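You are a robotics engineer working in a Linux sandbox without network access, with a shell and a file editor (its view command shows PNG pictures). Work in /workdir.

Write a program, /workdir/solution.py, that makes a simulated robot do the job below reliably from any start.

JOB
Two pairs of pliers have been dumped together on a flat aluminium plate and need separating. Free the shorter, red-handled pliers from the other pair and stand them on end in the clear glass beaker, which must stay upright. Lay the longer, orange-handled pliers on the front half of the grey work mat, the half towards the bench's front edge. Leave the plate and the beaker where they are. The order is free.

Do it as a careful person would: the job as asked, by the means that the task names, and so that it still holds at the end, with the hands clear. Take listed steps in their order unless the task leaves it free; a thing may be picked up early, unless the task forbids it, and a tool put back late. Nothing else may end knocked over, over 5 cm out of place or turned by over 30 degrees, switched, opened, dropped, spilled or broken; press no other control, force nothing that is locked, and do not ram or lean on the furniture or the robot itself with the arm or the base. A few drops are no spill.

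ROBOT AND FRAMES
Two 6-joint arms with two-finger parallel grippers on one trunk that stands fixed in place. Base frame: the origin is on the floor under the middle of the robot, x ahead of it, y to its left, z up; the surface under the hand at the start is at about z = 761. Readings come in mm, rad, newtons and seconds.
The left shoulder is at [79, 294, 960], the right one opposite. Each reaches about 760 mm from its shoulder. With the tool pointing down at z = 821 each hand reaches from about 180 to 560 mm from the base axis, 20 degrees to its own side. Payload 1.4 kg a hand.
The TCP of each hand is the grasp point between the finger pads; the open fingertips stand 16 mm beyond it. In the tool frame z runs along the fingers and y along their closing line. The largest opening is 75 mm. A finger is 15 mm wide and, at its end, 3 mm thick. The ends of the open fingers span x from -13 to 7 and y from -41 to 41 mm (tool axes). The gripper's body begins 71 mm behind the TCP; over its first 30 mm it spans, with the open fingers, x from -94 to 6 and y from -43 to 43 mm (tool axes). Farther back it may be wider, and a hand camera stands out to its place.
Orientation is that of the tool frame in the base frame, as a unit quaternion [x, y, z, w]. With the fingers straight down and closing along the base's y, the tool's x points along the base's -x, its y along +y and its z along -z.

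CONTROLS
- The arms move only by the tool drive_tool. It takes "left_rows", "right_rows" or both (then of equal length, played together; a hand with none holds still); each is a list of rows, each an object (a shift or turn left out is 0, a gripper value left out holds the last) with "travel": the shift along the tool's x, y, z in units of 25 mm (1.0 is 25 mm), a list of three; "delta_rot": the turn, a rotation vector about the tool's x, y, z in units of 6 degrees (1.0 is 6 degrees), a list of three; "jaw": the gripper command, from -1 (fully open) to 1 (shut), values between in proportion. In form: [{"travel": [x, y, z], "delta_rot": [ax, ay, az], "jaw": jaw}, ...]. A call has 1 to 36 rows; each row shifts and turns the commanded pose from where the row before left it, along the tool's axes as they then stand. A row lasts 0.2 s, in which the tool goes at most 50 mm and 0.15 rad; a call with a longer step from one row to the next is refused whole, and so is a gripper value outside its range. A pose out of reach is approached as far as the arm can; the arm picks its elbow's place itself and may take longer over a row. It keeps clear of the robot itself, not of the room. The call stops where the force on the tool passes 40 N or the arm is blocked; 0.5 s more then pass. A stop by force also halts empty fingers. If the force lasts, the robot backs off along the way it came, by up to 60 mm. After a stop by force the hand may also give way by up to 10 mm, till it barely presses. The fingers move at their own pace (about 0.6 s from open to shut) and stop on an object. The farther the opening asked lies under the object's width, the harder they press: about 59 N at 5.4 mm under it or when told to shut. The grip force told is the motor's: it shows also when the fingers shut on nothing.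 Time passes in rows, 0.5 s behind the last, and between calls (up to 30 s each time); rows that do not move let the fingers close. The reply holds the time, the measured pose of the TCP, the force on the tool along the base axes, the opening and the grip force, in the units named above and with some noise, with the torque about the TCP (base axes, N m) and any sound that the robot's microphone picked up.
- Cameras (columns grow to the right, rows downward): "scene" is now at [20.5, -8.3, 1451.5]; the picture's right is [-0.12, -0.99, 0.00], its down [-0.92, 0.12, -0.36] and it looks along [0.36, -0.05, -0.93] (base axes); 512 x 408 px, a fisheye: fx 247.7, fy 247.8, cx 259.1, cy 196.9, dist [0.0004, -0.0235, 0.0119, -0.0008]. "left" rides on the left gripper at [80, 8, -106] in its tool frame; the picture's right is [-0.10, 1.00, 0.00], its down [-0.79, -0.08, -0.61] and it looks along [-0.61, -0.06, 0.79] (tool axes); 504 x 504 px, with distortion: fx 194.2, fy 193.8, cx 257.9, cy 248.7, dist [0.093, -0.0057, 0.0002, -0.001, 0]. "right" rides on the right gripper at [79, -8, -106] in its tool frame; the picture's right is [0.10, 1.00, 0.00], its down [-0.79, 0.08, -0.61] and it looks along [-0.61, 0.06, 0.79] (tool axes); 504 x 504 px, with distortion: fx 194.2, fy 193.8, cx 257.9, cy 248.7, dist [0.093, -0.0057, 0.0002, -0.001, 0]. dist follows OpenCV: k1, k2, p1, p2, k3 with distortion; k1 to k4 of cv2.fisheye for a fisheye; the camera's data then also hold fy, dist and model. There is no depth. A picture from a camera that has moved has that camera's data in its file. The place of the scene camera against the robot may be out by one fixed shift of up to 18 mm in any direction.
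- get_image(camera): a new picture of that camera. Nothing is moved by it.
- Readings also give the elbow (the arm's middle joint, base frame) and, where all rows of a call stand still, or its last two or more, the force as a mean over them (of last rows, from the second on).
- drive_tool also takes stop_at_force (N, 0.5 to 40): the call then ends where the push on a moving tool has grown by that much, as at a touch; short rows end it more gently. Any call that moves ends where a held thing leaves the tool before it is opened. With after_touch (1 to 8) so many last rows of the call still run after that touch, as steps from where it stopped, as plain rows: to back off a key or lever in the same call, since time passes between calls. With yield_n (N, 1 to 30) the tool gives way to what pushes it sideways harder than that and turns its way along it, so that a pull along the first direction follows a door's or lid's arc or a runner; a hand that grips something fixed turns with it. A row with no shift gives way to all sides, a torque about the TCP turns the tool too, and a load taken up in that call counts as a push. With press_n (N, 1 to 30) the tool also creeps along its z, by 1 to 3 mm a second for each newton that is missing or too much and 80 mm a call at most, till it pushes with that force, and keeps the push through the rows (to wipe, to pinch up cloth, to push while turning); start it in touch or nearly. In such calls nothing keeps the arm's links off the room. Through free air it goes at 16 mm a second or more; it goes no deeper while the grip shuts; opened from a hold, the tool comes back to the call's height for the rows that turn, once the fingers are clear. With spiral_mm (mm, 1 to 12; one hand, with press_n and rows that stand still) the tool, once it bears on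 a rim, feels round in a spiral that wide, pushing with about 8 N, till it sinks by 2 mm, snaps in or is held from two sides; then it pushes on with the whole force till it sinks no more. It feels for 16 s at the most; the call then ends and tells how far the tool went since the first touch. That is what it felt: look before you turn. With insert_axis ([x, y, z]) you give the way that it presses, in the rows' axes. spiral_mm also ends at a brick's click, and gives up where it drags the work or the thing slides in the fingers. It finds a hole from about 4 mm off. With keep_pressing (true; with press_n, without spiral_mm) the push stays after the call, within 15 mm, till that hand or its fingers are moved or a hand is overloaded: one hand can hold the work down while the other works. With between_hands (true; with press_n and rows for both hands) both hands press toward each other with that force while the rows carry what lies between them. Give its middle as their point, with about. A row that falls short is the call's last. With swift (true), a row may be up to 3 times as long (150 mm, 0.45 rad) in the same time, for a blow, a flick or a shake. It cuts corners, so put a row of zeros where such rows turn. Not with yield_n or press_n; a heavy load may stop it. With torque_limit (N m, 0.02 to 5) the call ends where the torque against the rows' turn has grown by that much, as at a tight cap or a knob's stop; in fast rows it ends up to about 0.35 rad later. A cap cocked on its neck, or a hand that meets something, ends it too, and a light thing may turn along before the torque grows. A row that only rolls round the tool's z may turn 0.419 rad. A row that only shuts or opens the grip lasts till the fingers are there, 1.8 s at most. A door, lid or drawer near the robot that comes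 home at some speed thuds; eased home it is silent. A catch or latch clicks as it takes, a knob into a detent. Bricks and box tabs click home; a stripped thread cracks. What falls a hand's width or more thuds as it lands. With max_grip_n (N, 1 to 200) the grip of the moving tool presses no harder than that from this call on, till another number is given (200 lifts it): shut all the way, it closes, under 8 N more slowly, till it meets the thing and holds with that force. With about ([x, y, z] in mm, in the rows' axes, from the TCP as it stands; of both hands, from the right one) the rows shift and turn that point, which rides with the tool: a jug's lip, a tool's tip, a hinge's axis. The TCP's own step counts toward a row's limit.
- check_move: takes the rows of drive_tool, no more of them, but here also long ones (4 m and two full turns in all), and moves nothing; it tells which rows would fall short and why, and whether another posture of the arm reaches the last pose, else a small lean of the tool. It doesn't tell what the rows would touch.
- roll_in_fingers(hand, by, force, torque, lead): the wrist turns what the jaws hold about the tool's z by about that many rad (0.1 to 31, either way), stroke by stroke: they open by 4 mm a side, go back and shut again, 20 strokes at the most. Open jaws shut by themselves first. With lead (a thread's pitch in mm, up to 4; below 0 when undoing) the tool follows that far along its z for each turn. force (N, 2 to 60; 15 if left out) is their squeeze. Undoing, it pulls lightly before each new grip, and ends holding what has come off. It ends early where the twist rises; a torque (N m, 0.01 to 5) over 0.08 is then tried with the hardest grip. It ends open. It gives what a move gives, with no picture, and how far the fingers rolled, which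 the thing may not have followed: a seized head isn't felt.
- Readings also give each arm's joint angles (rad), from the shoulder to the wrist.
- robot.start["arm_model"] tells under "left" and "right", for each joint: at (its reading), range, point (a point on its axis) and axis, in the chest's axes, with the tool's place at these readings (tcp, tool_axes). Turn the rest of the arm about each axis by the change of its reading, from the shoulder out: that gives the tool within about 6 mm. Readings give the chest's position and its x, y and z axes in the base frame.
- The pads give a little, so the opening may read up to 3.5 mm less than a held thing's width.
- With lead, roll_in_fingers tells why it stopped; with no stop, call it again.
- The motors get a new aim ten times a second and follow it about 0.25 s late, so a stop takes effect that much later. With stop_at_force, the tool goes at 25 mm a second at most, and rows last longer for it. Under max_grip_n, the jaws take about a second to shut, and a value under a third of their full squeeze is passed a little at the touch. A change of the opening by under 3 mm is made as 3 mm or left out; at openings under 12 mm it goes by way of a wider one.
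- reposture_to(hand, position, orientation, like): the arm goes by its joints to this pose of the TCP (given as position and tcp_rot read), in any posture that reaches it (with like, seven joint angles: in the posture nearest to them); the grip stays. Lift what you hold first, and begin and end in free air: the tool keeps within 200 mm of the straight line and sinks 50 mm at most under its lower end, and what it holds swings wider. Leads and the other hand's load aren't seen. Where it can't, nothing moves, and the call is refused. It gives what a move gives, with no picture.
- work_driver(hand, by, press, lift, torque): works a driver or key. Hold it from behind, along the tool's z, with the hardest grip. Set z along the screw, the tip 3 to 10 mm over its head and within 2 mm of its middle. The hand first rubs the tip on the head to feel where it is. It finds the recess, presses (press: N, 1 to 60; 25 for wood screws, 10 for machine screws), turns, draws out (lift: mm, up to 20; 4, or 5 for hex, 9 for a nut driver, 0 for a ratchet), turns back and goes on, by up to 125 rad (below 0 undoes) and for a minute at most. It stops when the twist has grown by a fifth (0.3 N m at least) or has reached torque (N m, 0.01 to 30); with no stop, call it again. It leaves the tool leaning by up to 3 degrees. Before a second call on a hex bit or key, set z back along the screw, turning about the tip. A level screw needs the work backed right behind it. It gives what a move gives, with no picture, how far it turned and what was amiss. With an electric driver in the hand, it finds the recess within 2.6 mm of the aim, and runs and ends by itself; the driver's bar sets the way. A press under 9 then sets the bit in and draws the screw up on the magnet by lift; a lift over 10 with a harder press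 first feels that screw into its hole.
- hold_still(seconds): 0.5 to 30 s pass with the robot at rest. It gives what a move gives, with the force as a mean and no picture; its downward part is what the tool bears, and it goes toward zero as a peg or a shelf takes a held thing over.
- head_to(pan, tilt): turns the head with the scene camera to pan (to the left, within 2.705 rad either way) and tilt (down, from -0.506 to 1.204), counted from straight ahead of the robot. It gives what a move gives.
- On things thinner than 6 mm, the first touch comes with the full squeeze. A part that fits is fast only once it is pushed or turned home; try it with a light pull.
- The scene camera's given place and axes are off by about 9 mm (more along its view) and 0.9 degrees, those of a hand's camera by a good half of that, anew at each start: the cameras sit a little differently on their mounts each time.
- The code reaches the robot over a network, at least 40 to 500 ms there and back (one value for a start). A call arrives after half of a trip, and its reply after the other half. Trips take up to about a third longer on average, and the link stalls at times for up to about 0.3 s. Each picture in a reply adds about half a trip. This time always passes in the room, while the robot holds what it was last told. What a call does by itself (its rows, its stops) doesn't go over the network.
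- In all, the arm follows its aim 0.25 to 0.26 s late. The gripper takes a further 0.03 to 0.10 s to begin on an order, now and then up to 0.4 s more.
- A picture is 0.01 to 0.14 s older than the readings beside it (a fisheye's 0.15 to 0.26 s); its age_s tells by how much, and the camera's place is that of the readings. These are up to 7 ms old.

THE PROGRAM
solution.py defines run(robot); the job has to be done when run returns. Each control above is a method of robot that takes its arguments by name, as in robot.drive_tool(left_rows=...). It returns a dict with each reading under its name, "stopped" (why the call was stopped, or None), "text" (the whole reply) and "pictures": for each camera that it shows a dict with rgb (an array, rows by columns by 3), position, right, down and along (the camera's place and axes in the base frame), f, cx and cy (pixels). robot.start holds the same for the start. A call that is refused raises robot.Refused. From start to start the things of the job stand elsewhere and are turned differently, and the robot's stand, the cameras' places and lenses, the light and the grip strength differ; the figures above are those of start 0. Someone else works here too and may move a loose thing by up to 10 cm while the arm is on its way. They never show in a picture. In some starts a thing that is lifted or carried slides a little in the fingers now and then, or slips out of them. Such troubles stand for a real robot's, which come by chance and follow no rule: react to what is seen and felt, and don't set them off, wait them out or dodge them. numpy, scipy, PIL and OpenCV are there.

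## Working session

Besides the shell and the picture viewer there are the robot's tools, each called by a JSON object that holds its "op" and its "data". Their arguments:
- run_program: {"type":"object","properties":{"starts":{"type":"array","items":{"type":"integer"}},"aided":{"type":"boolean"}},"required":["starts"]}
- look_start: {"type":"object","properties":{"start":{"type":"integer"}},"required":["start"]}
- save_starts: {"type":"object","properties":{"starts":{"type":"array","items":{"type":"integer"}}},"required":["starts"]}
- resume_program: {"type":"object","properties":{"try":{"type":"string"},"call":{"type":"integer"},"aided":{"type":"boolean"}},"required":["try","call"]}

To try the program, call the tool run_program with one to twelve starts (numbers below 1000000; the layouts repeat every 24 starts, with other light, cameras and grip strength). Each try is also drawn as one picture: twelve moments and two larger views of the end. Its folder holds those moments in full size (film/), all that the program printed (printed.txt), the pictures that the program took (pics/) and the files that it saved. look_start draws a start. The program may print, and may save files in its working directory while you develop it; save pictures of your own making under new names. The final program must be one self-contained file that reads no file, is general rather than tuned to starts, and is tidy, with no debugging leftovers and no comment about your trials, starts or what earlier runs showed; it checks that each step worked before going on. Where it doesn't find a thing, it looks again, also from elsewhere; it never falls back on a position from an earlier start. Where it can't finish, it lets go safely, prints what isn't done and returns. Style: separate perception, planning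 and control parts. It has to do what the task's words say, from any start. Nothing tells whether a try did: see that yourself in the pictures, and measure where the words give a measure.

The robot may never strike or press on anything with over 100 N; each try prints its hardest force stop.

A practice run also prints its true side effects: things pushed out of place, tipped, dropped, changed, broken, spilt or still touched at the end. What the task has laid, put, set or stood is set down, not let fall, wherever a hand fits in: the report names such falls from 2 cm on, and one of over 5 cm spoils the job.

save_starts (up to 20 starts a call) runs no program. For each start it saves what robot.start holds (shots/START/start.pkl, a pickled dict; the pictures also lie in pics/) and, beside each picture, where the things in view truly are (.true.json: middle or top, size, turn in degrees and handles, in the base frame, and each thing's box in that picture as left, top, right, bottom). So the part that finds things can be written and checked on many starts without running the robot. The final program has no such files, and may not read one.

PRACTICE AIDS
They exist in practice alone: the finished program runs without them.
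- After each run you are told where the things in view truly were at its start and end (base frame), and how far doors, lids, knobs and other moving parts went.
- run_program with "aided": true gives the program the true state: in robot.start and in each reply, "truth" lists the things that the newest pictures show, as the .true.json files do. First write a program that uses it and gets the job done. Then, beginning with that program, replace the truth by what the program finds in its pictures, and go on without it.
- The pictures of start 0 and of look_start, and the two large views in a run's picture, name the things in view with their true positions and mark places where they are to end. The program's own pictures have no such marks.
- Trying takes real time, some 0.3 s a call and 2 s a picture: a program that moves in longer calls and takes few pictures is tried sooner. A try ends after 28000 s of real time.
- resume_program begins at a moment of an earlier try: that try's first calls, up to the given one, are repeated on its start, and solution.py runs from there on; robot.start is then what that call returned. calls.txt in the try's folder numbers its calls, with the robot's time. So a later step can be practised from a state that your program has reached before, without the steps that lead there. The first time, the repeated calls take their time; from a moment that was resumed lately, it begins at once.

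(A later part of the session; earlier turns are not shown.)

```bash
cd /workdir; cat src/p0_base.py src/p1b_survey.py src/p1c_hand.py
```

```text
"""Separate two pairs of pliers: red on end into the beaker, orange onto the mat.

The file has four parts: geometry, perception, planning and control.
Lengths are in mm, angles in rad, poses are 4 x 4 matrices. The "world" is
the base frame as the scene camera sees it; each hand is tied to that world
anew with every picture that it takes.
"""
import itertools
from dataclasses import dataclass, replace
from functools import cached_property, partial

import cv2
import numpy as np
from scipy import ndimage
from scipy.interpolate import CubicSpline
from scipy.spatial import cKDTree
from scipy.spatial.transform import Rotation

# ============================================================================
# Geometry
# ============================================================================

DEG = np.pi / 180
UP = np.array([0.0, 0.0, 1.0])

BENCH_Z = 761.0
MAT_Z = BENCH_Z + 1.0
PLATE_Z = BENCH_Z + 8.0
MAT_SIZE = (368.5, 594.0)
PLATE_SIZE = (130.0, 240.0)
RIM_RADIUS = 34.0
RIM_Z = BENCH_Z + 93.5
BEAKER_DEPTH = 89.5

FULL_OPENING = 75.0
FINGER_THICKNESS = 3.0
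FINGER_END = np.array([[7.0, 0.0, 16.0], [-12.0, 0.0, 16.0]])


def frame(position=(0, 0, 0), turn=(0, 0, 0)):
    """A pose from a position and a rotation vector or matrix."""
    turn = np.asarray(turn, float)
    pose = np.eye(4)
    pose[:3, :3] = turn if turn.ndim == 2 else Rotation.from_rotvec(turn).as_matrix()
    pose[:3, 3] = position
    return pose


def level_frame(x, y, z, yaw=0.0):
    return frame((x, y, z), (0, 0, yaw))


def flattened(pose, z):
    return level_frame(pose[0, 3], pose[1, 3], z, yaw_of(pose))


def shifted(pose, shift):
    """The pose moved along the world's axes."""
    return frame(shift) @ pose


def inverse(pose):
    return np.linalg.inv(pose)


def carry(pose, points):
    """Points given in a pose's own axes, in the axes that the pose is given in."""
    return np.asarray(points, float) @ pose[:3, :3].T + pose[:3, 3]


def unit(vectors):
    vectors = np.asarray(vectors, float)
    return vectors / (np.linalg.norm(vectors, axis=-1, keepdims=True) + 1e-12)


def yaw_of(pose):
    return np.arctan2(pose[1, 0], pose[0, 0])


def turn_between(start, end):
    """The rotation vector from one pose to another, in the first one's axes."""
    return Rotation.from_matrix(start[:3, :3].T @ end[:3, :3]).as_rotvec()


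def gap(first, second):
    """Distance and angle between two poses."""
    return (np.linalg.norm(first[:3, 3] - second[:3, 3]),
            np.linalg.norm(turn_between(first, second)))


def line_between(start, end, step, turn_step):
    """Evenly spaced poses after start, up to and including end."""
    distance, angle = gap(start, end)
    count = max(1, int(np.ceil(max(distance / step, angle / turn_step))))
    share = np.arange(1, count + 1)[:, None] / count
    poses = np.tile(np.eye(4), (count, 1, 1))
    turns = Rotation.from_rotvec(share * turn_between(start, end)).as_matrix()
    poses[:, :3, :3] = start[:3, :3] @ turns
    poses[:, :3, 3] = start[:3, 3] + share * (end[:3, 3] - start[:3, 3])
    return poses


# -- The scene camera's picture -----------------------------------------------

@dataclass
class Scene:
    """What the scene camera shows; the plate and the beaker's rim are None if it does not."""

    mat: np.ndarray
    plate: np.ndarray
    rim: np.ndarray
    lying: dict
    red_stands: bool
    clutter: np.ndarray


def head_down(azimuth):
    """The red pliers on end, with their tip at the origin and their underside toward azimuth."""
    return (level_frame(0, 0, 0, azimuth) @ frame(turn=(0, np.pi / 2, 0))
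            @ frame((-RED.tip, 0, 0), (np.pi, 0, 0)))


def beaker_points(rim, loaded):
    """Points on the beaker's wall and, if it is loaded, round the pliers that stick out."""
    heights = np.arange(BENCH_Z - RIM_Z, 95 if loaded else 1, 8.5)
    return carry(rim, np.vstack([RIM.points[::3] * (1 + max(z, 0) / 80) + z * UP for z in heights]))


def ground_under(pair, plate):
    """The height of the plate or the bench under each point of a pair's footprint."""
    if plate is None:
        return np.full(len(pair.footprint), BENCH_Z)
    on_plate = np.abs(carry(inverse(plate), pair.footprint)[:, :2]) < np.array(PLATE_SIZE) / 2
    return np.where(on_plate.all(1), PLATE_Z, BENCH_Z)


def overlap(under, upper):
    return cKDTree(under.footprint).query(upper.footprint[1::3])[0].min() < 18


def find_lying(view, pliers, plate, other=None):
    """Look all over the bench for a pair that lies flat, maybe on top of the other one."""
    stray = leeway(5, 2, 3, 5, 2)
    matches = []
    for splay in np.array([0, 4, 8, 13]) * DEG:
        guess = Placed(pliers, level_frame(420, 30, PLATE_Z + 8), splay)
        matches.append(locate(view, guess, (280, 500), range(0, 360, 6), stray, (3, 2, 1.5), 3, 5))
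        if matches[-1].sound(0.8, 50):
            break
    match = best_of(matches)
    if not match.sound(0.6, 50):
        return None
    z = ground_under(match, plate).mean() + 8
    if other is not None and overlap(other, match):
        z = other.pose[2, 3] + 12
    sight = match.pose[:3, 3] - view.eye
    pose = flattened(shifted(match.pose, sight * (z - match.pose[2, 3]) / sight[2]), z)
    return fit(view, match.at(pose), stray, (2, 1.5))


def wholeness(view, rim):
    """How clearly a ring shows in its weakest third; cable loops and busy things score low."""
    on, inside, outside = (view.sample(view.line, view.project(carry(rim, RIM.points * scale)))
                           for scale in (1, 0.75, 1.25))
    beside = (inside + outside) / 2
    shown = np.clip((on - beside) / 0.3, 0, 1)
    return ndimage.uniform_filter1d(shown, len(shown) // 3, mode="wrap").min() - 2 * np.median(beside)


def find_whole_rim(view):
    """Look all over the bench for the beaker's rim, with little or nothing in front of it."""
    rims = [locate(view, Placed(RIM, level_frame(x, y, RIM_Z)), 60, [0], leeway(5, 2, 0.3, 0.01), (2, 1.5)).pose
            for x in range(200, 561, 120) for y in range(-480, 481, 120)]
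    rim = max(rims, key=lambda pose: wholeness(view, pose))
    return flattened(rim, RIM_Z) if wholeness(view, rim) > 0.25 else None


def find_standing(view, rim):
    """Look for the red pliers head down near a rim; tells how well they fit, and where they stand."""
    x, y = np.mgrid[-140:141:2, -140:141:2]
    points = carry(rim, np.stack([x, y, 12 + 0 * x], -1))
    red = view.sample(view.red, view.project(points)) > 0.2
    if red.sum() < 50:
        return 0, rim
    middle = flattened(frame(np.median(points[red], axis=0)), RIM_Z)
    if gap(middle, rim)[0] > RIM_RADIUS + 10:
        rim = middle
    foot = shifted(rim, -BEAKER_DEPTH * UP)
    stray = np.array([3, 6, 6, 0.3, 0.15, 0.15, 0.06])
    hits = 0
    for lean in [np.zeros(3), *(16 * DEG * RIM.normals[::12])]:
        for spin in np.arange(0, 180, 30) * DEG:
            pose = foot @ frame(-45 * np.cross(lean, UP), lean) @ head_down(spin)
            hits = max(hits, fit(view, Placed(RED, pose, 7 * DEG), stray, (4, 2, 1.5)).hits)
    return hits, rim


def pale_streaks(view, region):
    """Thin, pale things that stand out of the grain on an even surface."""
    ground = ndimage.median_filter(view.light, 9)
    rise = ndimage.gaussian_filter(view.light - ground, 0.7)
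    even = ndimage.minimum_filter(view.light, 9) > ground - 0.2
    inner = ndimage.binary_erosion(region, iterations=6)
    return inner & even & (rise > max(0.03, 6.5 * np.median(np.abs(rise[inner]))))


def bare_pixels(view, mat):
    """Where the scene camera sees nothing but bench or mat, lit or in shadow."""
    (a, b), light = view.chroma, view.light
    on_mat = view.silhouette(carry(mat, MAT.points), 2)
    usual_a, usual_b, usual_light = (np.median(image[on_mat]) for image in (a, b, light))
    mat_like = on_mat & (np.abs(a - usual_a) < 0.25) & (np.abs(b - usual_b) < 0.25)
    wood_like = (a > 0.02) & (a < 0.28) & (b > 0.2) & (b < 0.7)
    speckled = np.abs(light - ndimage.median_filter(light, 7)) > 0.11
    pale = on_mat & (light - ndimage.median_filter(light, 21) > 0.16) & (light > usual_light + 0.15)
    taken = ~(mat_like | wood_like) | speckled | pale | (light < usual_light - 1.1)
    taken |= ndimage.binary_dilation(pale_streaks(view, on_mat))
    return cv2.morphologyEx(taken.astype(np.uint8), cv2.MORPH_CLOSE, np.ones((5, 5))) == 0


def clutter_points(view, bare):
    """Points that things standing on the bench may take up, judged by their silhouettes."""
    x, y = np.meshgrid(np.arange(130, 860, 6.0), np.arange(-560, 640, 6.0), indexing="ij")

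    def seen(image, z):
        return view.sample(image, view.project(np.stack([x, y, z + 0 * x], -1)))

    lit = bare & (view.light > np.median(view.light[bare]) - 0.5)
    front_edge = x[np.argmax(seen(1.0 * lit, BENCH_Z).mean(1) > 0.6), 0]
    standing = x > front_edge + 20
    points = [np.column_stack([x[~standing], y[~standing], BENCH_Z + 0 * x[~standing]])]
    for level in range(30):
        z = BENCH_Z + 2 + 10 * level
        if level % 4 == 3:
            standing = ndimage.binary_dilation(standing)  # things may widen toward the top
        standing &= seen(1.0 * bare, z) < 0.6
        points.append(np.column_stack([x[standing], y[standing], z + 0 * x[standing]]))
    return np.vstack(points)


def read_scene(view, last_mat=None, last_rim=None):
    """Find the things of the job; the mat levels the picture and anchors the world."""
    match = locate(view, Placed(MAT, level_frame(650, 150, MAT_Z)), (200, 350), range(-20, 21, 2),
                   leeway(20, 20, 1.5, 3), (4, 3, 2, 2), 3)
    if not match.sound(0.5, 70):
        return None
    mat = flattened(match.pose, MAT_Z)
    if last_mat is not None and gap(mat, last_mat)[0] < 20:
        mat = last_mat
    view.pose = mat @ inverse(match.pose) @ view.pose
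    bare = bare_pixels(view, mat)

    match = locate(view, Placed(PLATE, level_frame(380, 50, PLATE_Z)), (200, 300), range(-90, 90, 4),
                   leeway(10, 1, 0.3, 5), (3, 2, 2), 3)
    plate = flattened(match.pose, PLATE_Z) if match.sound(0.6, 60) else None
    if plate is not None:
        bare |= view.silhouette(carry(plate, PLATE.points), 3)

    orange = find_lying(view, ORANGE, plate)
    red = find_lying(view, RED, plate, orange)
    rim, red_stands = find_whole_rim(view), False
    if rim is not None or last_rim is not None:
        hits, place = find_standing(view, last_rim if rim is None else rim)
        red_stands = hits > (40 if red is None else red.hits)
        if red_stands and rim is None:
            rim = place
    if rim is not None:
        bare |= view.silhouette(beaker_points(rim, red_stands), 2)
    lying = {pair.shape: pair for pair in (orange, None if red_stands else red) if pair}
    for pair in lying.values():
        bare |= view.silhouette(pair.footprint, 4)
    return Scene(mat, plate, rim, lying, red_stands, clutter_points(view, bare))


# -- The hands' pictures ------------------------------------------------------

def find_fingers(view, tool, opening):
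    """Where the hand's camera sees its own fingers; `tool` is where they should be."""
    guess = Placed(Outline.fingertips(opening), tool)
    starts = [tool @ frame((0.8 * up, side, 0.6 * up)) for up in (-10, 0, 10) for side in (-5, 0, 5)]
    match = best_of([fit(view, guess, leeway(8, 8, 0.01, 0.01), (6, 4, 2, 2), start) for start in starts])
    return match if match.sound(0, 34) else None


def hide_gripper(view, tool, opening):
    finger = np.array([(7, 0, 16), (-8, 0, 16), (7, 3, 16), (7, 0, -58), (2, 27, -58),
                       (-94, 0, -65), (-94, 20, -65)]) + (0, opening / 2, 0)
    body = [(x, y, z) for x in (6, -94) for y in (-55, 55) for z in (-66, -100)]
    for part in (finger, finger * (1, -1, 1), body):
        view.hide(carry(tool, part), 3)


def hide_pliers(view, pair):
    for part in pair.shape.parts:
        view.hide(pair.points(part), 2)


def find_held(view, tool, load):
    """Where a pair sits in the fingers: as before, unless it has clearly slid or sagged.

    A load is a pair of pliers whose pose is given in the tool's axes.
    """
    before = fit(view, load.at(tool @ load.pose),
                 np.array([0.5, 2, 0.5, DEG, DEG, 5 * DEG, 0.3 * DEG]), (5, 3, 2, 2))
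    stray = np.array([15, 2, 4, 4 * DEG, 15 * DEG, 6 * DEG, 0.3 * DEG])
    matches = []
    for sag in np.array([0, -12, 12, -25, 25]) * DEG:
        guess = load.at(tool @ frame(turn=(0, sag, 0)) @ load.pose)
        matches.append(locate(view, guess, (40, 4), [0], stray, (8, 5, 3, 2, 2), tries=1))
        if matches[-1].sound(0.8, 25):
            break
    slid = best_of(matches)
    match = slid if slid.hits > before.hits + 0.15 * before.visible else before
    return match if match.sound(0.5, 22) else None


def find_near(view, pair, reach, tilt):
    """A lying pair, up to `reach` and about `tilt` degrees from where it is expected."""
    stray = leeway(8, 1.5 + tilt / 2, tilt, 5, 1.5)
    stray[4] = min(tilt, 4) * DEG  # a pair rolls far more readily than it pitches
    match = best_of([locate(view, pair.at(pair.pose @ frame(turn=(roll * DEG, 0, 0))), reach,
                            range(-12, 13, 4), stray, (8, 5, 3, 2, 2))
                     for roll in ((0, -14, 14) if tilt > 5 else (0,))])
    return match if match.sound(0.65, 30) else None


def find_plate(view, plate):
    match = locate(view, Placed(PLATE, plate), 50, range(-8, 9, 4), leeway(20, 15, 4, 4), (14, 8, 4, 2, 2))
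    return match if match.sound(0.7, 40) else None


def find_ground(view, scene, spot):
    """Where a spot on the bench appears to be, judged by the edges of mat and plate."""
    parts = [(shape, inverse(spot) @ pose) for shape, pose in ((MAT, scene.mat), (PLATE, scene.plate))
             if pose is not None]
    guess = Placed(Outline.joined(parts), spot)
    match = best_of([fit(view, guess, leeway(6, 6, 3, 3), (first, 10, 5, 3, 2)) for first in (10, 18, 28)])
    return match if match.sound(0.5, 22) else None


def find_rim(view, rim, reach):
    """The beaker's rim, up to `reach` from where it is expected, sideways or in height."""
    guess, matches = Placed(RIM, rim), []
    for rise in np.linspace(-reach, reach, 1 + 2 * int(reach / 9)) * 0.8:
        start = search(view, guess.at(shifted(rim, rise * UP)), reach, [0], 1.5)[0]
        matches.append(fit(view, guess, leeway(reach / 2, reach / 3, 2.5, 0.01), (7, 4, 3, 2, 2), start.pose))
    match = best_of(matches)
    return match if match.sound(0.65, 25) or match.sound(0.85, 18) else None
```

```bash
cd /workdir; cat src/p1a_perception.py; cat dev/exp_late.py dev/dbg.py; cat src/build.sh
```

```text
# ============================================================================
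# Perception
# ============================================================================

class View:
    """A picture with its camera's model and the colour cues drawn from it."""

    WOOD = (0.17, 0.45)  # log(red / green) and log(green / blue) of the bench

    def __init__(self, picture):
        self.rgb = np.asarray(picture["rgb"])
        axes = np.column_stack([picture["right"], picture["down"], picture["along"]])
        self.pose = frame(picture["position"], Rotation.from_matrix(axes).as_matrix())
        self.focal = np.array([picture["f"], picture.get("fy", picture["f"])])
        self.middle = np.array([picture["cx"], picture["cy"]])
        self.dist = np.zeros(5)
        given = picture.get("dist", ())
        self.dist[:len(given)] = given
        self.fisheye = picture.get("model") == "fisheye"
        self.open = np.ones(self.rgb.shape[:2], np.float32)

    @property
    def eye(self):
        return self.pose[:3, 3]

    def project(self, points):
        """Pixels of world points; what the lens cannot see lands outside the picture."""
        x, y, z = np.moveaxis((points - self.eye) @ self.pose[:3, :3], -1, 0)
        k = self.dist
        radius = np.hypot(x, y) + 1e-9
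        if self.fisheye:
            angle = np.minimum(np.arctan2(radius, z), 1.5)
            s = angle ** 2
            gain = angle * (1 + s * (k[0] + s * (k[1] + s * (k[2] + s * k[3])))) / radius
            u, v = x * gain, y * gain
        else:
            depth = np.maximum(z, radius / 2.2)
            a, b = x / depth, y / depth
            s = a * a + b * b
            gain = 1 + s * (k[0] + s * (k[1] + s * k[4]))
            u = a * gain + 2 * k[2] * a * b + k[3] * (s + 2 * a * a)
            v = b * gain + k[2] * (s + 2 * b * b) + 2 * k[3] * a * b
        return np.stack([u, v], -1) * self.focal + self.middle

    def silhouette(self, points, margin):
        """The pixels covered by the hull of these world points."""
        mask = np.zeros(self.open.shape, np.uint8)
        hull = cv2.convexHull(np.round(self.project(points)).astype(np.int32))
        cv2.fillConvexPoly(mask, hull, 1)
        cv2.polylines(mask, [hull], True, 1, 2 * margin + 1)
        return mask > 0

    def hide(self, points, margin):
        self.open[self.silhouette(points, margin)] = 0

    @staticmethod
    def sample(image, pixels):
        return ndimage.map_coordinates(image, [pixels[..., 1], pixels[..., 0]], order=1)

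    @cached_property
    def _logs(self):
        return np.log(cv2.GaussianBlur(self.rgb.astype(np.float32), (0, 0), 0.6) + 8)

    @cached_property
    def chroma(self):
        """Log colour ratios, freed of the camera's cast by way of the wooden bench."""
        a = self._logs[..., 0] - self._logs[..., 1]
        b = self._logs[..., 1] - self._logs[..., 2]
        wood = (b > 0.22) & (b < 0.8) & (a > -0.15) & (a < 0.4) & (self.light > np.log(90))
        if wood.sum() < 2000:
            return a, b
        return a - np.median(a[wood]) + self.WOOD[0], b - np.median(b[wood]) + self.WOOD[1]

    @cached_property
    def light(self):
        return self._logs.mean(-1)

    # Each cue is near 1 on its thing and near 0 or below elsewhere.

    @cached_property
    def red(self):
        a, b = self.chroma
        return (a - b - 0.05) / 0.7

    @cached_property
    def orange(self):
        a, b = self.chroma
        return (np.minimum(a, b + 0.1) - 0.2) / 0.35

    @cached_property
    def grey(self):
        a, b = self.chroma
        return np.minimum((0.5 - b - 0.5 * a) / 0.4, 1.3) - 2 * np.maximum(a - 0.35, 0)

    @cached_property
    def dark(self):
        return 1 - np.exp(self.light) / 130

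    @cached_property
    def line(self):
        """Thin lines that are darker than what lies on both sides of them."""
        size = 5 if self.fisheye else 9
        kernel = cv2.getStructuringElement(cv2.MORPH_ELLIPSE, (size, size))
        depth = cv2.morphologyEx(self.light, cv2.MORPH_BLACKHAT, kernel)
        return np.tanh(depth / (0.15 if self.fisheye else 0.4))

    def edges(self, shape, pixels, across, radius):
        """How far along `across` the shape's edge lies from each pixel, and if there is one."""
        steps = np.arange(-radius - 2, radius + 2.01, 0.25)
        probes = pixels[:, None] + steps[:, None] * across[:, None]
        profile = self.sample(getattr(self, shape.cue), probes)
        if shape.cue == "line":
            strength = ndimage.gaussian_filter1d(profile, 4, axis=1)
        else:
            strength = -12 * ndimage.gaussian_filter1d(profile, 3, axis=1, order=1)
            strength *= np.roll(profile, 8, axis=1) > shape.inside
        blocked = ndimage.minimum_filter1d(self.sample(self.open, probes), 13, axis=1) < 0.99
        strength[blocked] = 0
        favour = (np.abs(steps) <= radius) * (1 - 0.4 * (steps / radius) ** 2)
        best = np.clip((np.minimum(strength, 2) * favour).argmax(1), 1, len(steps) - 2)
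        before, peak, after = (strength[np.arange(len(best)), best + i] for i in (-1, 0, 1))
        fine = (after - before) / np.maximum(4 * peak - 2 * before - 2 * after, 1e-6)
        return steps[best] + 0.25 * np.clip(fine, -1, 1), peak > 0.2, ~blocked[:, len(steps) // 2]


class Outline:
    """A rigid shape, given by points on its edge, their outward normals and their tangents."""

    def __init__(self, cue, points, normals, tangents=None, inside=0.4):
        self.cue, self.inside = cue, inside
        self.points, self.normals = np.asarray(points, float), np.asarray(normals, float)
        self.tangents = np.cross(self.normals, UP) if tangents is None else unit(tangents)

    def outline(self, eye):
        return self.points, self.normals, self.tangents

    def splayed(self, points, splay):
        return points

    @classmethod
    def joined(cls, parts):
        """One shape from several, each given with its pose."""
        points = np.vstack([carry(pose, part.points) for part, pose in parts])
        normals = np.vstack([part.normals @ pose[:3, :3].T for part, pose in parts])
        return cls(parts[0][0].cue, points, normals)

    @classmethod
    def rectangle(cls, size, spacing):
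        corners = np.array([[-1, -1, 0], [1, -1, 0], [1, 1, 0], [-1, 1, 0]]) * [*size, 0] / 2
        points, normals = [], []
        for start, end in zip(corners, np.roll(corners, -1, axis=0)):
            for share in np.linspace(0.04, 0.96, int(np.linalg.norm(end - start) / spacing)):
                points.append(start + share * (end - start))
                normals.append(np.cross(unit(end - start), UP))
        return cls("grey", points, normals)

    @classmethod
    def ring(cls, radius):
        angles = np.linspace(0, 2 * np.pi, 72, endpoint=False)
        normals = np.column_stack([np.cos(angles), np.sin(angles), 0 * angles])
        return cls("line", radius * normals, normals)

    @classmethod
    def fingertips(cls, opening):
        """The fingers' ends as the hand's camera sees them, in the tool's axes."""
        strokes = [((4, 0, 16), (-6, 0, 16), (0, -1, 0), 4),
                   ((-11, 0, 13), (-27, 0, -2), (0, -1, 0), 6),
                   ((7, 3.6, 12), (6, 7.5, -12), (0, 1, 0), 10),
                   ((7, 1.3, 16), (7, 1.9, 16), (1, 0, 1), 3)]
        points, normals, tangents = [], [], []
        for side in (np.array([1, 1, 1]), np.array([1, -1, 1])):
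            for start, end, normal, count in strokes:
                points += list((np.linspace(start, end, count) + (0, opening / 2, 0)) * side)
                normals += [unit(normal) * side] * count
                tangents += [np.subtract(end, start) * side] * count
        return cls("dark", points, normals, tangents, inside=-0.3)


class Pliers:
    """A kind of pliers, known by its two coloured handles.

    Its x runs toward the head, its z stands square on its flat side, and its origin
    lies midway between the handles. Each handle may be splayed outward about the pivot.
    """

    inside = 0.25
    HALF_THICKNESS = 7.0

    def __init__(self, cue, end, collar, pivot, spread, radius, head):
        self.cue, self.end, self.collar, self.pivot, self.head = cue, end, collar, pivot, head
        self.tip = head[-1][0]
        stations = np.linspace(end, collar, len(spread))
        self.spread = CubicSpline(stations, spread)
        self.radius = CubicSpline(stations, radius)

    def width(self, x, splay=0.0):
        """Across both handles or, well beyond them, across the head."""
        if x > self.collar + 15:
            half = np.interp(x, *np.transpose(self.head))
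        else:
            x = np.clip(x, self.end, self.collar)
            half = self.spread(x) + self.radius(x)
        return 2 * float(half + abs(self.pivot - x) * np.tan(splay))

    def splayed(self, points, splay):
        x, y, z = (points - (self.pivot, 0, 0)).T
        angle = -splay * np.sign(y) * (x < 0)
        cos, sin = np.cos(angle), np.sin(angle)
        return np.column_stack([self.pivot + x * cos - y * sin, x * sin + y * cos, z])

    def outline(self, eye):
        x = np.linspace(self.end + 7, self.collar - 4, 20)
        points, normals = [], []
        for side in (1, -1):
            middles = np.column_stack([x, side * self.spread(x), 0 * x])
            along = np.column_stack([1 + 0 * x, side * self.spread(x, 1), 0 * x])
            across = unit(np.cross(along, middles - eye))
            axes = np.column_stack([self.radius(x), self.radius(x), self.HALF_THICKNESS + 0 * x])
            bulge = axes * unit(axes * across)
            points += [middles + bulge, middles - bulge]
            normals += [across, -across]

            cap = np.array([self.end + 5, side * self.spread(self.end), 0])
            sideways = unit(np.cross(cap - eye, (1, 0, 0)))
            back = unit(np.cross(cap - eye, sideways))
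            fan = unit([back + k * sideways for k in (-0.6, -0.2, 0.2, 0.6)])
            axes = np.array([5, self.radius(self.end), self.HALF_THICKNESS])
            points.append(cap + axes * unit(axes * fan))
            normals.append(fan)

            points.append([(self.collar, side * self.spread(self.collar) + y, 5) for y in (-2, 0, 2)])
            normals.append([(1, 0, 0)] * 3)
        points, normals = np.vstack(points), np.vstack(normals)
        return points, normals, unit(np.cross(normals, points - eye))

    @cached_property
    def parts(self):
        """The head and the two handles, each by points on its hull."""
        handle = np.array([(x, self.spread(x) + side * self.radius(x), 0)
                           for x in np.linspace(self.end, self.collar, 6) for side in (-1, 1)])
        head = self.footprint[self.footprint[:, 0] >= self.collar]
        return [np.vstack([part + self.HALF_THICKNESS * UP, part - self.HALF_THICKNESS * UP])
                for part in (head, handle, handle * (1, -1, 1))]

    @cached_property
    def rods(self):
        """Points along the middle of the shut pair's handles and jaws."""
        x = np.arange(self.end + 5, self.tip, 4.0)
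        y = np.where(x < self.collar, self.spread(x),
                     np.interp(x, *np.transpose(self.head)) - self.HALF_THICKNESS)
        return np.vstack([np.column_stack([x, side * y, 0 * x]) for side in (1, -1)])

    @cached_property
    def footprint(self):
        """Points along the shut pair's outer edges and middle."""
        handles = [(x, self.width(x) / 2) for x in np.linspace(self.end, self.collar, 8)]
        return np.array([(x, side * half, 0) for x, half in handles + self.head for side in (-1, 0, 1)])


RED = Pliers("red", end=-50.6, collar=51.2, pivot=81.5, spread=(20.3, 20.8, 20.3, 17.7, 13.2),
             radius=(6.1, 6.4, 6.4, 6.8, 8.5), head=[(75, 14), (100, 12), (122, 7)])
ORANGE = Pliers("orange", end=-80.3, collar=87.6, pivot=117.0, spread=(21.7, 22.5, 22.1, 19.0, 13.7),
                radius=(6.2, 6.4, 6.2, 7.0, 9.0), head=[(112, 20), (137, 25), (162, 24)])
PLATE = Outline.rectangle(PLATE_SIZE, 6)
MAT = Outline.rectangle(MAT_SIZE, 10)
RIM = Outline.ring(RIM_RADIUS)


@dataclass
class Placed:
    """A shape at a pose, and how well a picture bears that out."""

    shape: object
    pose: np.ndarray
    splay: float = 0.0
    hits: int = 0       # outline points that lie on an edge
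    visible: int = 0    # outline points that the picture could show

    def sound(self, share, hits):
        return self.hits >= max(hits, share * self.visible)

    def at(self, pose):
        return replace(self, pose=pose)

    def points(self, own_points):
        return carry(self.pose, self.shape.splayed(own_points, self.splay))

    @property
    def footprint(self):
        return self.points(self.shape.footprint)


def best_of(matches):
    return max(matches, key=lambda match: match.hits)


def leeway(xy, z, tilt, yaw, splay=0.01):
    """How far a fit may stray: mm in and out of the shape's plane, then degrees."""
    return np.array([xy, xy, z, tilt * DEG, tilt * DEG, yaw * DEG, splay * DEG])


def search(view, guess, reach, turns, cell=2.0):
    """Slide and turn a shape in its own plane; the best place for each turn, best first."""
    shape = guess.shape
    points, normals, _ = shape.outline(1e4 * UP)
    points = shape.splayed(points, guess.splay)
    if shape.cue == "line":
        taps, weights = [points, points - 7 * normals, points + 7 * normals], [1, -0.5, -0.5]
    else:
        taps, weights = [points - 4 * normals, points + 4 * normals], [1, -1]
    weights = np.repeat(weights, len(points)).astype(np.float32)
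    taps = np.vstack(taps)

    border = int(np.linalg.norm(taps[:, :2], axis=1).max() / cell) + 2
    half = (np.broadcast_to(reach, 2) / cell).astype(int)
    x, y = np.meshgrid(*(np.arange(-h - border, h + border + 1) * cell for h in half), indexing="ij")
    pixels = view.project(carry(guess.pose, np.stack([x, y, 0 * x], -1)))
    neutral = 0.0 if shape.cue == "line" else 0.5
    plane = view.sample((np.clip(getattr(view, shape.cue), 0, 1) - neutral) * view.open, pixels)

    found = []
    for turn in turns:
        score = np.zeros(2 * half + 1, np.float32)
        cells = np.round(carry(level_frame(0, 0, 0, turn), taps)[:, :2] / cell).astype(int) + border
        for (i, j), weight in zip(cells, weights):
            score += weight * plane[i:i + score.shape[0], j:j + score.shape[1]]
        best = (np.unravel_index(score.argmax(), score.shape) - half) * cell
        found.append((score.max(), guess.at(guess.pose @ level_frame(*best, 0, turn))))
    return [place for _, place in sorted(found, key=lambda entry: -entry[0])]


def fit(view, guess, stray, radii, start=None):
    """Adjust a shape's pose and splay till its outline lies on the picture's edges.

    `stray` is a leeway round the guess; each radius (pixels) is one round of looking for edges.
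    """
    shape = guess.shape
    state = np.zeros(7)
    if start is not None:
        state[:6] = np.r_[carry(inverse(guess.pose), start[:3, 3]), turn_between(guess.pose, start)]
    stiffness = np.diag(1 / stray ** 2)
    nudges = np.diag([0.05] * 3 + [0.0005] * 4)

    def pose_at(values):
        return guess.pose @ frame(values[:3], values[3:6])

    def pixels_of(points, values):
        return view.project(carry(pose_at(values), shape.splayed(points, guess.splay + values[6])))

    for radius in radii:
        points, normals, tangents = shape.outline(carry(inverse(pose_at(state)), view.eye))
        pixels = pixels_of(points, state)
        across = unit(pixels_of(points + tangents, state) - pixels)[:, ::-1] * (1, -1)
        across *= np.sign((across * (pixels_of(points + normals, state) - pixels)).sum(1))[:, None]
        shift, found, visible = view.edges(shape, pixels, across, radius)
        goals, across, points = (pixels + shift[:, None] * across)[found], across[found], points[found]

        def misses(values):
            return ((pixels_of(points, values) - goals) * across).sum(1)

        for _ in range(4):
            miss = misses(state)
            slope = np.column_stack([(misses(state + n) - miss) / n.sum() for n in nudges])
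            weighted = slope.T / (1 + (miss / max(0.5, radius / 4)) ** 2)
            state = state - np.linalg.solve(weighted @ slope + stiffness,
                                            weighted @ miss + stiffness @ state)
    hits = int((np.abs(misses(state)) < 1.2).sum())
    return Placed(shape, pose_at(state), guess.splay + state[6], hits, int(visible.sum()))


def locate(view, guess, reach, turns, stray, radii, cell=2.0, tries=3):
    """Search for a shape round a guess, and refine the best places found."""
    places = search(view, guess, reach, np.asarray(turns) * DEG, cell)
    return best_of([fit(view, place, stray, radii) for place in places[:tries]])



# ---- experiment: let go at a random moment of the carry ----
_left={RED:2,ORANGE:1}; _budget=[None]; _rng=[None]; _pick=Job.pick; _drive=Hand.drive
def _pick2(job,pair):
    _budget[0]=None; _pick(job,pair); h=job.holder
    if _rng[0] is None: _rng[0]=np.random.default_rng(int(abs(job.robot.start['left_position'][0])*10)+SEED)
    if _left[pair.shape] and job.planner.finish(h,h.load)>.05:
        _left[pair.shape]-=1; _budget[0]=int(_rng[0].uniform(5,62 if pair.shape is RED else 32))
def _drive2(h,rows):
    if h.load is None or _budget[0] is None: return _drive(h,rows)
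    if _budget[0]>=len(rows): _budget[0]-=len(rows); return _drive(h,rows)
    k=_budget[0]; _budget[0]=None; rows=[dict(r) for r in rows[:k+3]]; rows[k]['jaw']=-1.0
    _say('DROP',h.load.shape.cue,(h.pose@h.load.pose)[:3,3],k); h.load=None
    try: _drive(h,rows)
    finally:
        h.aim=h.reading; h.aim_in_doubt=True; h.renew_aim(); h.shut(); _say('DROP at',h.pose[:3,3])
    raise Setback('induced')
Job.pick=_pick2; Hand.drive=_drive2; Job.ATTEMPTS=9
SEED=1


# ---- development trace (not part of the final file) ----
import pickle as _pk, traceback as _tb
np.set_printoptions(precision=1, suppress=True, linewidth=220)
_LOG=[]; _T=[0.0]; _LAST=[None]
def _ypr(T): return Rotation.from_matrix(T[:3,:3]).as_euler('ZYX',degrees=True)
_F=open('trace.txt','w'); _print=print
def _say(*a): _print('%5.1f'%_T[0],*a,file=_F,flush=True)
def print(*a): _say('>>>>',*a); _print('%.0f'%_T[0],*a)
def _pl(m): return m and dict(cue=m.shape.cue,pose=m.pose,splay=m.splay,hits=m.hits,visible=m.visible)
def _rec(kind,view,**k): _LOG.append(dict(kind=kind,pic=view._pic,n=view._n,pose=view.pose.copy(),**k))
_vi=View.__init__; _N=[0]
def _vinit(s,p): _vi(s,p); s._pic=p; _N[0]+=1; s._n=_N[0]
View.__init__=_vinit
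def _wrap(name,fn):
    o=globals()[name]
    def w(*a,**k):
        r=o(*a,**k); fn(r,*a,**k); return r
    globals()[name]=w
def _wrapm(cls,name,after=None,before=None):
    o=getattr(cls,name)
    def w(*a,**k):
        b=before(*a,**k) if before else None
        r=o(*a,**k)
        if after: after(r,b,*a,**k)
        return r
    setattr(cls,name,w)
_wrap('best_of',lambda r,*a:_LAST.__setitem__(0,r))
def _q(m): l=m or _LAST[0]; return ('' if m else 'FAILED ')+'%d/%d'%(l.hits,l.visible)
def _held(m,view,tool,load):
    l=m or _LAST[0]; d=inverse(load.pose)@inverse(tool)@l.pose; _rec('held',view,m=_pl(l),tool=tool,load=_pl(load))
    _say('  #%d held'%view._n,_q(m),'change',d[:3,3],_ypr(d),'grip at',(inverse(l.pose)@tool)[:3,3],'splay %.1f'%(l.splay/DEG))
_wrap('find_held',_held)
def _rim(m,view,rim,reach,*a):
    l=m or _LAST[0]; _rec('rim',view,m=_pl(l),rim=rim,reach=reach); _say('  #%d rim'%view._n,_q(m),l.pose[:3,3]-rim[:3,3],_ypr(inverse(rim)@l.pose))
_wrap('find_rim',_rim)
_wrap('find_plate',lambda m,v,p:(_rec('plate',v,m=_pl(m or _LAST[0]),plate=p),m or _say('  #%d plate'%v._n,_q(m))))
_wrap('find_ground',lambda m,v,sc,pv:(_rec('ground',v,pts=carry((m or _LAST[0]).pose,(m or _LAST[0]).shape.points)),_say('  #%d ground'%v._n,_q(m))))
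def _near(m,v,pair,reach,*a):
    l=m or _LAST[0]; _rec('near',v,m=_pl(l),pair=_pl(pair),reach=reach); _say('  #%d near'%v._n,_q(m),l.pose[:3,3],_ypr(l.pose),'splay %.1f'%(l.splay/DEG))
_wrap('find_near',_near)
_wrap('find_standing',lambda m,v,rim:m[0]>20 and _say('  standing',m[0],m[1][:2,3]))
def _scene(sc,view,*a,**k):
    _rec('scene',view,scene=sc and dict(mat=sc.mat,plate=sc.plate,rim=sc.rim,stands=sc.red_stands,lying=[_pl(v) for v in sc.lying.values()]))
    if sc is None: return _say('scene None')
    _say('#%d SCENE plate'%view._n,None if sc.plate is None else sc.plate[:2,3],'rim',None if sc.rim is None else sc.rim[:2,3],'stands',sc.red_stands,{k.cue:np.r_[v.pose[:3,3],_ypr(v.pose)[0],v.splay/DEG,v.hits].round().astype(int).tolist() for k,v in sc.lying.items()})
_wrap('read_scene',_scene)
_wrapm(Hand,'look',lambda v,b,h:_rec('look',v,tool=h.pose,reading=h.reading,aim=h.aim,opening=h.opening,side=h.side,shifts=list(h.finger_shifts),load=_pl(h.load)))
_wrapm(Hand,'tie',lambda r,b,h,v,*a:r and (_rec('tie',v,offset=h.offset,twist=h.twist),_say('  #%d tie'%v._n,'d',h.pose[:3,3]-b[:3,3],'offset',h.offset,'twist',np.degrees(turn_between(np.eye(4),h.twist)))),lambda h,*a:h.pose)
_wrapm(Hand,'move',lambda r,b,h,g,*a,**k:_say('  move to',g[:3,3],'left',h.pose[:3,3]-g[:3,3],'%.1fdeg'%np.degrees(gap(h.pose,g)[1]),'lag',h.reading[:3,3]-h.aim[:3,3]))
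_wrapm(Hand,'sweep',lambda r,b,h,*a,**k:_say('  sweep',h.side,h.reading[:3,3],'lag',h.reading[:3,3]-h.aim[:3,3],'%.1fdeg'%np.degrees(gap(h.aim,h.reading)[1])))
_wrapm(Hand,'touch_down',lambda r,b,h,*a:_say('  touch',r,*(('lowest z',h.lowest.round(1),'ypr',_ypr(h.pose@h.load.pose)) if h.load else ('tips z',carry(h.pose,FINGER_END)[:,2].min().round(1))),'lag',h.reading[:3,3]-h.aim[:3,3]))
_wrapm(Hand,'shut',lambda r,b,h:_say('  shut',h.opening,'fingers',len(h.finger_shifts),h.finger_shifts and np.median(h.finger_shifts,0)))
_wrapm(Planner,'best_grip',lambda r,b,p,hs,pl,*a:_say('PICK',pl.shape.cue,[getattr(x,'__name__',x) for x in a],r and ('%.2f'%r.rating,r.hand.side,round(carry(r.pose,FINGER_END)[:,0].mean()),int(np.sign(r.pose[0,0])),round(np.degrees(np.arcsin(r.pose[2,0]))),float(round(r.pose[1,3],1)),round(r.opening))))
_wrapm(Job,'stand',before=lambda j,h,*a:(lambda r:_say('STAND %.2f'%r[0],round(yaw_of(r[1])/DEG),'dip %.0f'%(upright_dip(h.load)/DEG)))(j.planner.stand(h,h.load)))
def _lay(j,h,spots,*a):
    r,s=j.planner.lay(h,h.load,spots); _say('LAY %.2f'%r,s is not None and (carry(s,(41,0,0)),_ypr(s).round()))
_wrapm(Job,'lay',before=_lay)
class _Spy:
    def __init__(s,r): s._r=r
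    def __getattr__(s,n):
        a=getattr(s._r,n)
        if n in('start','Refused'): return a
        def f(**k):
            r=a(**k); _T[0]=r.get('time',_T[0]); t=r.get('text','')
            if r.get('stopped') or 'short' in t or 'sound' in t.lower() or 'heard' in t.lower(): _say('  !!',n,r.get('stopped'),'|',[l[:200] for l in t.split('\n') if 'short' in l or 'sound' in l.lower() or 'heard' in l.lower()][:3])
            if 'truth' in r and n=='get_image': _LOG.append(dict(kind='truth',n=_N[0]+1,truth=r['truth']))
            return r
        return f
_run=run
def run(robot):
    try: _run(_Spy(robot))
    except Exception: print(_tb.format_exc())
    finally: _print('T %.0f'%_T[0]); _pk.dump(dict(start=robot.start,log=_LOG),open('trace.pkl','wb'))
#!/bin/bash
# build.sh [dev]: joins the parts into solution.py; "dev" appends the development trace
cd /workdir
cat src/p*.py > solution.py
[ "$1" = dev ] && cat dev/dbg.py >> solution.py
python -m py_compile solution.py && wc -l solution.py
```

```bash
cd /workdir; cat dev/key.sh; for s in 26; do echo "== $s"; grep -E "SCENE|PICK|DROP|>>>>|!!|STAND|LAY|shut|sweep" runs/023_start$s/trace.txt | cut -c1-230 | head -60; done
```

```text
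#!/bin/bash
for d in /workdir/runs/$1*; do echo "== $(basename $d)"; grep -E "PICK|STAND|LAY|touch|shut|>>>>|!!|FAILED|SCENE${2:+|$2}" $d/trace.txt | sed -E 's/ +/ /g; s/fingers [0-9].*//' | cut -c1-190; done
== 26
  3.0   sweep left [ 254.3  408.5 1034.2] lag [-1.9 -2.3 -0.6] 0.4deg
  6.9   sweep right [ 255.5 -411.5 1034.6] lag [-0.7 -0.7 -0.2] 0.2deg
  8.1 #3 SCENE plate [312.8 136.4] rim [ 380.4 -219.5] stands False {'orange': [315, 176, 776, -89, 0, 80], 'red': [323, 177, 788, -91, 1, 94]}
  8.1 PICK red ['handles', 'finish'] ('0.97', 'left', 12, 1, 25, -4.5, 75)
 15.5   sweep left [318.3 173.2 900.2] lag [-0.1  3.8 -0.1] 0.8deg
 15.5 PICK red ['handles', 'finish'] ('0.78', 'left', 12, 1, 25, -6.0, 75)
 32.2   shut 53.8 fingers 4 [-1.4 -6.2  1.1]
 36.1 STAND 1.07 -38 dip 28
 44.5   sweep left [ 325.1 -172.3 1019.5] lag [ -5.9   8.  -15.2] 3.2deg
 44.5 DROP red [ 323.  -172.1 1027.7] 2
 45.7   !! drive_tool None | ['heard: thud']
 48.3   shut 0.0 fingers 4 [-1.4 -6.2  1.1]
 48.3 DROP at [ 336.4 -190.3 1038. ]
 48.3 >>>> Setback: induced.
 56.5   sweep left [ 258.8  411.1 1033.9] lag [ 2.6  0.3 -0.9] 0.4deg
 57.6 #9 SCENE plate [312.9 136.5] rim [ 389.2 -220.8] stands False {'orange': [317, 175, 776, -90, 0, 94], 'red': [304, -218, 768, 56, 0, 92]}
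 57.6 PICK red ['handles', 'finish'] ('0.60', 'right', -6, 1, 30, 0.0, 74)
 67.4   sweep right [ 305.  -234.   876.9] lag [-0.9  0.   0.4] 0.6deg
 67.4 PICK red ['handles', 'finish'] ('0.51', 'right', -6, 1, 30, 0.0, 75)
 85.1   !! drive_tool stopped in row 1 (right hand): the force on the tool passed its limit at 46 N (the readings are from after the stop); the commanded pose is now the measured one | []
 85.1 >>>> Setback: the right arm was stopped: stopped in row 1 (right hand): the force on the tool passed its limit at 46 N (the readings are from after the stop); the commanded pose is now the measured one.
 93.8   sweep right [ 259.7 -404.5 1031.2] lag [ 3.5  6.3 -3.6] 1.3deg
 94.9 #14 SCENE plate [312.9 136.7] rim [ 389.  -220.5] stands False {'orange': [317, 176, 776, -90, 0, 94], 'red': [304, -218, 768, 56, 0, 94]}
 94.9 PICK red ['handles', 'finish'] ('0.60', 'right', -6, 1, 30, 0.0, 74)
104.3   sweep right [ 307.4 -235.6  871.3] lag [ 2.  -1.4 -5.2] 2.1deg
104.3 PICK red ['handles', 'finish'] ('0.51', 'right', -6, 1, 30, 0.0, 75)
120.0   !! drive_tool stopped in row 1 (right hand): the force on the tool passed its limit at 54 N (the readings are from after the stop); the commanded pose is now the measured one | []
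120.0 >>>> Setback: the right arm was stopped: stopped in row 1 (right hand): the force on the tool passed its limit at 54 N (the readings are from after the stop); the commanded pose is now the measured one.
128.7   sweep right [ 259.9 -404.6 1030.9] lag [ 3.7  6.2 -3.9] 1.3deg
130.0 #19 SCENE plate [313.  136.6] rim [ 389.3 -220.7] stands False {'orange': [317, 176, 776, -90, 0, 94], 'red': [304, -218, 768, 56, 0, 94]}
130.0 PICK red ['handles', 'finish'] ('0.60', 'right', -6, 1, 30, 0.0, 74)
139.7   sweep right [ 307.4 -236.4  870.2] lag [ 1.9 -1.8 -6.3] 1.8deg
139.7 PICK red ['handles', 'finish'] ('0.52', 'right', -6, 1, 30, 0.0, 75)
156.8   !! drive_tool stopped in row 1 (right hand): the force on the tool passed its limit at 46 N (the readings are from after the stop); the commanded pose is now the measured one | []
156.8 >>>> Setback: the right arm was stopped: stopped in row 1 (right hand): the force on the tool passed its limit at 46 N (the readings are from after the stop); the commanded pose is now the measured one.
165.5   sweep right [ 259.4 -405.  1031.7] lag [ 3.2  5.8 -3.1] 1.2deg
166.6 #24 SCENE plate [313.  136.9] rim [ 389.1 -220.5] stands False {'orange': [317, 176, 776, -90, 0, 94], 'red': [304, -218, 768, 56, 0, 94]}
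166.6 PICK red ['handles', 'finish'] ('0.60', 'right', -6, 1, 30, 0.0, 74)
176.3   sweep right [ 305.8 -235.4  871.8] lag [ 0.4 -1.  -4.7] 1.7deg
176.3 PICK red ['handles', 'finish'] ('0.51', 'right', -6, 1, 30, 0.0, 75)
187.8   !! drive_tool stopped in row 1 (right hand): the force on the tool passed its limit at 48 N (the readings are from after the stop); the commanded pose is now the measured one | []
187.8 >>>> Setback: the right arm was stopped: stopped in row 1 (right hand): the force on the tool passed its limit at 48 N (the readings are from after the stop); the commanded pose is now the measured one.
196.5   sweep right [ 260.6 -404.9 1033. ] lag [ 4.4  5.9 -1.8] 1.1deg
197.6 #29 SCENE plate [312.9 136.9] rim [ 389.2 -220.5] stands False {'orange': [317, 176, 776, -90, 0, 94], 'red': [304, -218, 768, 56, 0, 92]}
197.6 PICK red ['handles', 'finish'] ('0.60', 'right', -6, 1, 30, 0.0, 74)
207.0   sweep right [ 306.9 -235.   872.3] lag [ 1.1 -1.  -4.2] 1.9deg
207.0 PICK red ['handles', 'finish'] ('0.51', 'right', -6, 1, 30, 0.0, 75)
221.9   !! drive_tool stopped in row 1 (right hand): the force on the tool passed its limit at 55 N (the readings are from after the stop); the commanded pose is now the measured one | []
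221.9 >>>> Setback: the right arm was stopped: stopped in row 1 (right hand): the force on the tool passed its limit at 55 N (the readings are from after the stop); the commanded pose is now the measured one.
230.6   sweep right [ 260.8 -403.7 1031.4] lag [ 4.6  7.1 -3.4] 1.2deg
231.7 #34 SCENE plate [313.  136.4] rim [ 389.  -220.5] stands False {'orange': [317, 175, 776, -90, 0, 94], 'red': [304, -218, 768, 56, 0, 94]}
231.7 PICK red ['handles', 'finish'] ('0.60', 'right', -6, 1, 30, 0.0, 74)
241.5   sweep right [ 306.9 -236.4  870.7] lag [ 1.5 -2.  -5.8] 2.0deg
241.5 PICK red ['handles', 'finish'] ('0.51', 'right', -6, 1, 30, 0.0, 75)
255.3   !! drive_tool stopped in row 1 (right hand): the force on the tool passed its limit at 50 N (the readings are from after the stop); the commanded pose is now the measured one | []
255.3 >>>> Setback: the right arm was stopped: stopped in row 1 (right hand): the force on the tool passed its limit at 50 N (the readings are from after the stop); the commanded pose is now the measured one.
264.1   sweep right [ 259.3 -403.8 1031. ] lag [ 3.1  7.  -3.8] 1.1deg
265.2 #39 SCENE plate [313.  136.5] rim [ 389.1 -220.5] stands False {'orange': [317, 175, 776, -90, 0, 94], 'red': [304, -218, 768, 56, 0, 94]}
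265.2 PICK red ['handles', 'finish'] ('0.60', 'right', -6, 1, 30, 0.0, 74)
274.7   sweep right [ 306.8 -235.2  871.6] lag [ 1.1 -0.9 -4.9] 1.7deg
```

```bash
cd /workdir; cat dev/show2.py dev/fake.py; ls runs/023_start26 runs/023_start26/film; grep -n "stopp" runs/023_start26/calls.txt | head -5; head -3 runs/023_start26/calls.txt
```

```text
# show2.py cols zoom box run:n,n run:n,n ...
from show import *
a=sys.argv; box=tuple(map(int,a[3].split(','))) if a[3]!='-' else None; ims=[]
for x in a[4:]:
    r,ns=x.split(':'); L=trace(r.replace('_','_start'))['log']
    ims+=[overlay(L,int(n),float(a[2]),box) for n in ns.split(',')]
sheet(ims,int(a[1]))
from show import *
from types import SimpleNamespace as NS
def setup(run,n=None):
    T=trace(run); L=T['log']; E=[e for e in L if e['kind']=='scene']; e=E[0] if n is None else [e for e in E if e['n']==n][0]
    sc=read_scene(View(e['pic'])); hands=[Hand(NS(start=T['start']),s) for s in('left','right')]
    offs=[x['offset'] for x in L if x['kind']=='tie']
    for h in hands: h.offset=offs[0]
    return sc,hands
def gstr(r): return r and ('%.2f'%r.rating,r.hand.side,r.part,round(carry(r.pose,FINGER_END)[:,0].mean()),int(np.sign(r.pose[0,0])),round(np.degrees(np.arcsin(r.pose[2,0]))),float(round(r.pose[1,3],1)),round(r.opening))
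runs/023_start26:
calls.txt
film
film.png
pics
printed.txt
solution.py
trace.pkl
trace.txt

runs/023_start26/film:
00_0s.png
01_32s.png
02_58s.png
03_95s.png
04_140s.png
05_167s.png
06_221s.png
07_265s.png
08_331s.png
09_419s.png
10_463s.png
11_502s.png
1 3.0 s drive_tool
2 6.9 s drive_tool
3 8.1 s head_to
```

```bash
cd /workdir; awk '$1>=57 && $1<=86' runs/023_start26/trace.txt | cut -c1-200; cd dev; python show2.py 4 1.0 - 023_26:10,11,12,13
```

```text
 57.6   standing 77 [ 275.2 -176.8]
 57.6 #9 SCENE plate [312.9 136.5] rim [ 389.2 -220.8] stands False {'orange': [317, 175, 776, -90, 0, 94], 'red': [304, -218, 768, 56, 0, 92]}
 57.6 PICK red ['handles', 'finish'] ('0.60', 'right', -6, 1, 30, 0.0, 74)
 67.4   sweep right [ 305.  -234.   876.9] lag [-0.9  0.   0.4] 0.6deg
 67.4   #10 ground FAILED 1/14
 67.4   #10 near 94/94 [ 298.1 -210.4  770.5] [57.  -0.2  0. ] splay 0.4
 67.4 PICK red ['handles', 'finish'] ('0.51', 'right', -6, 1, 30, 0.0, 75)
 69.8   move to [ 291.7 -220.4  824.8] left [1.6 0.1 1.7] 0.9deg lag [ 0.2 -0.4  1.9]
 69.8   #11 ground FAILED 0/0
 69.8   #11 near 91/94 [ 296.7 -213.2  772. ] [56.9 -0.4 -0. ] splay 0.4
 74.7   move to [ 290.2 -223.2  803.3] left [-3.2 -0.1 -1.9] 0.9deg lag [-2.2  0.2 -1.7]
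 74.7   #12 ground FAILED 0/0
 74.7   #12 near 87/94 [ 296.5 -214.1  773.5] [56.7 -0.6 -0. ] splay 0.4
 78.6   move to [ 289.9 -224.1  793.8] left [ 0.5  0.4 -0.1] 0.3deg lag [-0.5  0.4 -2.8]
 78.6   #13 ground FAILED 0/0
 78.6   #13 near 86/94 [ 296.5 -216.1  773.7] [56.4 -0.6 -0. ] splay 0.4
 80.8   move to [ 289.9 -226.   789.9] left [-0.5 -0.5  0.2] 0.3deg lag [0.4 0.6 0.7]
 85.1   !! drive_tool stopped in row 1 (right hand): the force on the tool passed its limit at 46 N (the readings are from after the stop); the commanded pose is now the measured one | []
 85.1 >>>> Setback: the right arm was stopped: stopped in row 1 (right hand): the force on the tool passed its limit at 46 N (the readings are from after the stop); the commanded pose is now the measu
 85.1   move to [ 289.4 -226.6  790.1] left [-1.7  1.2 -0.9] 4.7deg lag [0. 0. 0.]
 85.1   move to [ 289.8 -224.4  793.4] left [-2.1 -1.  -4.2] 4.4deg lag [0. 0. 0.]
```

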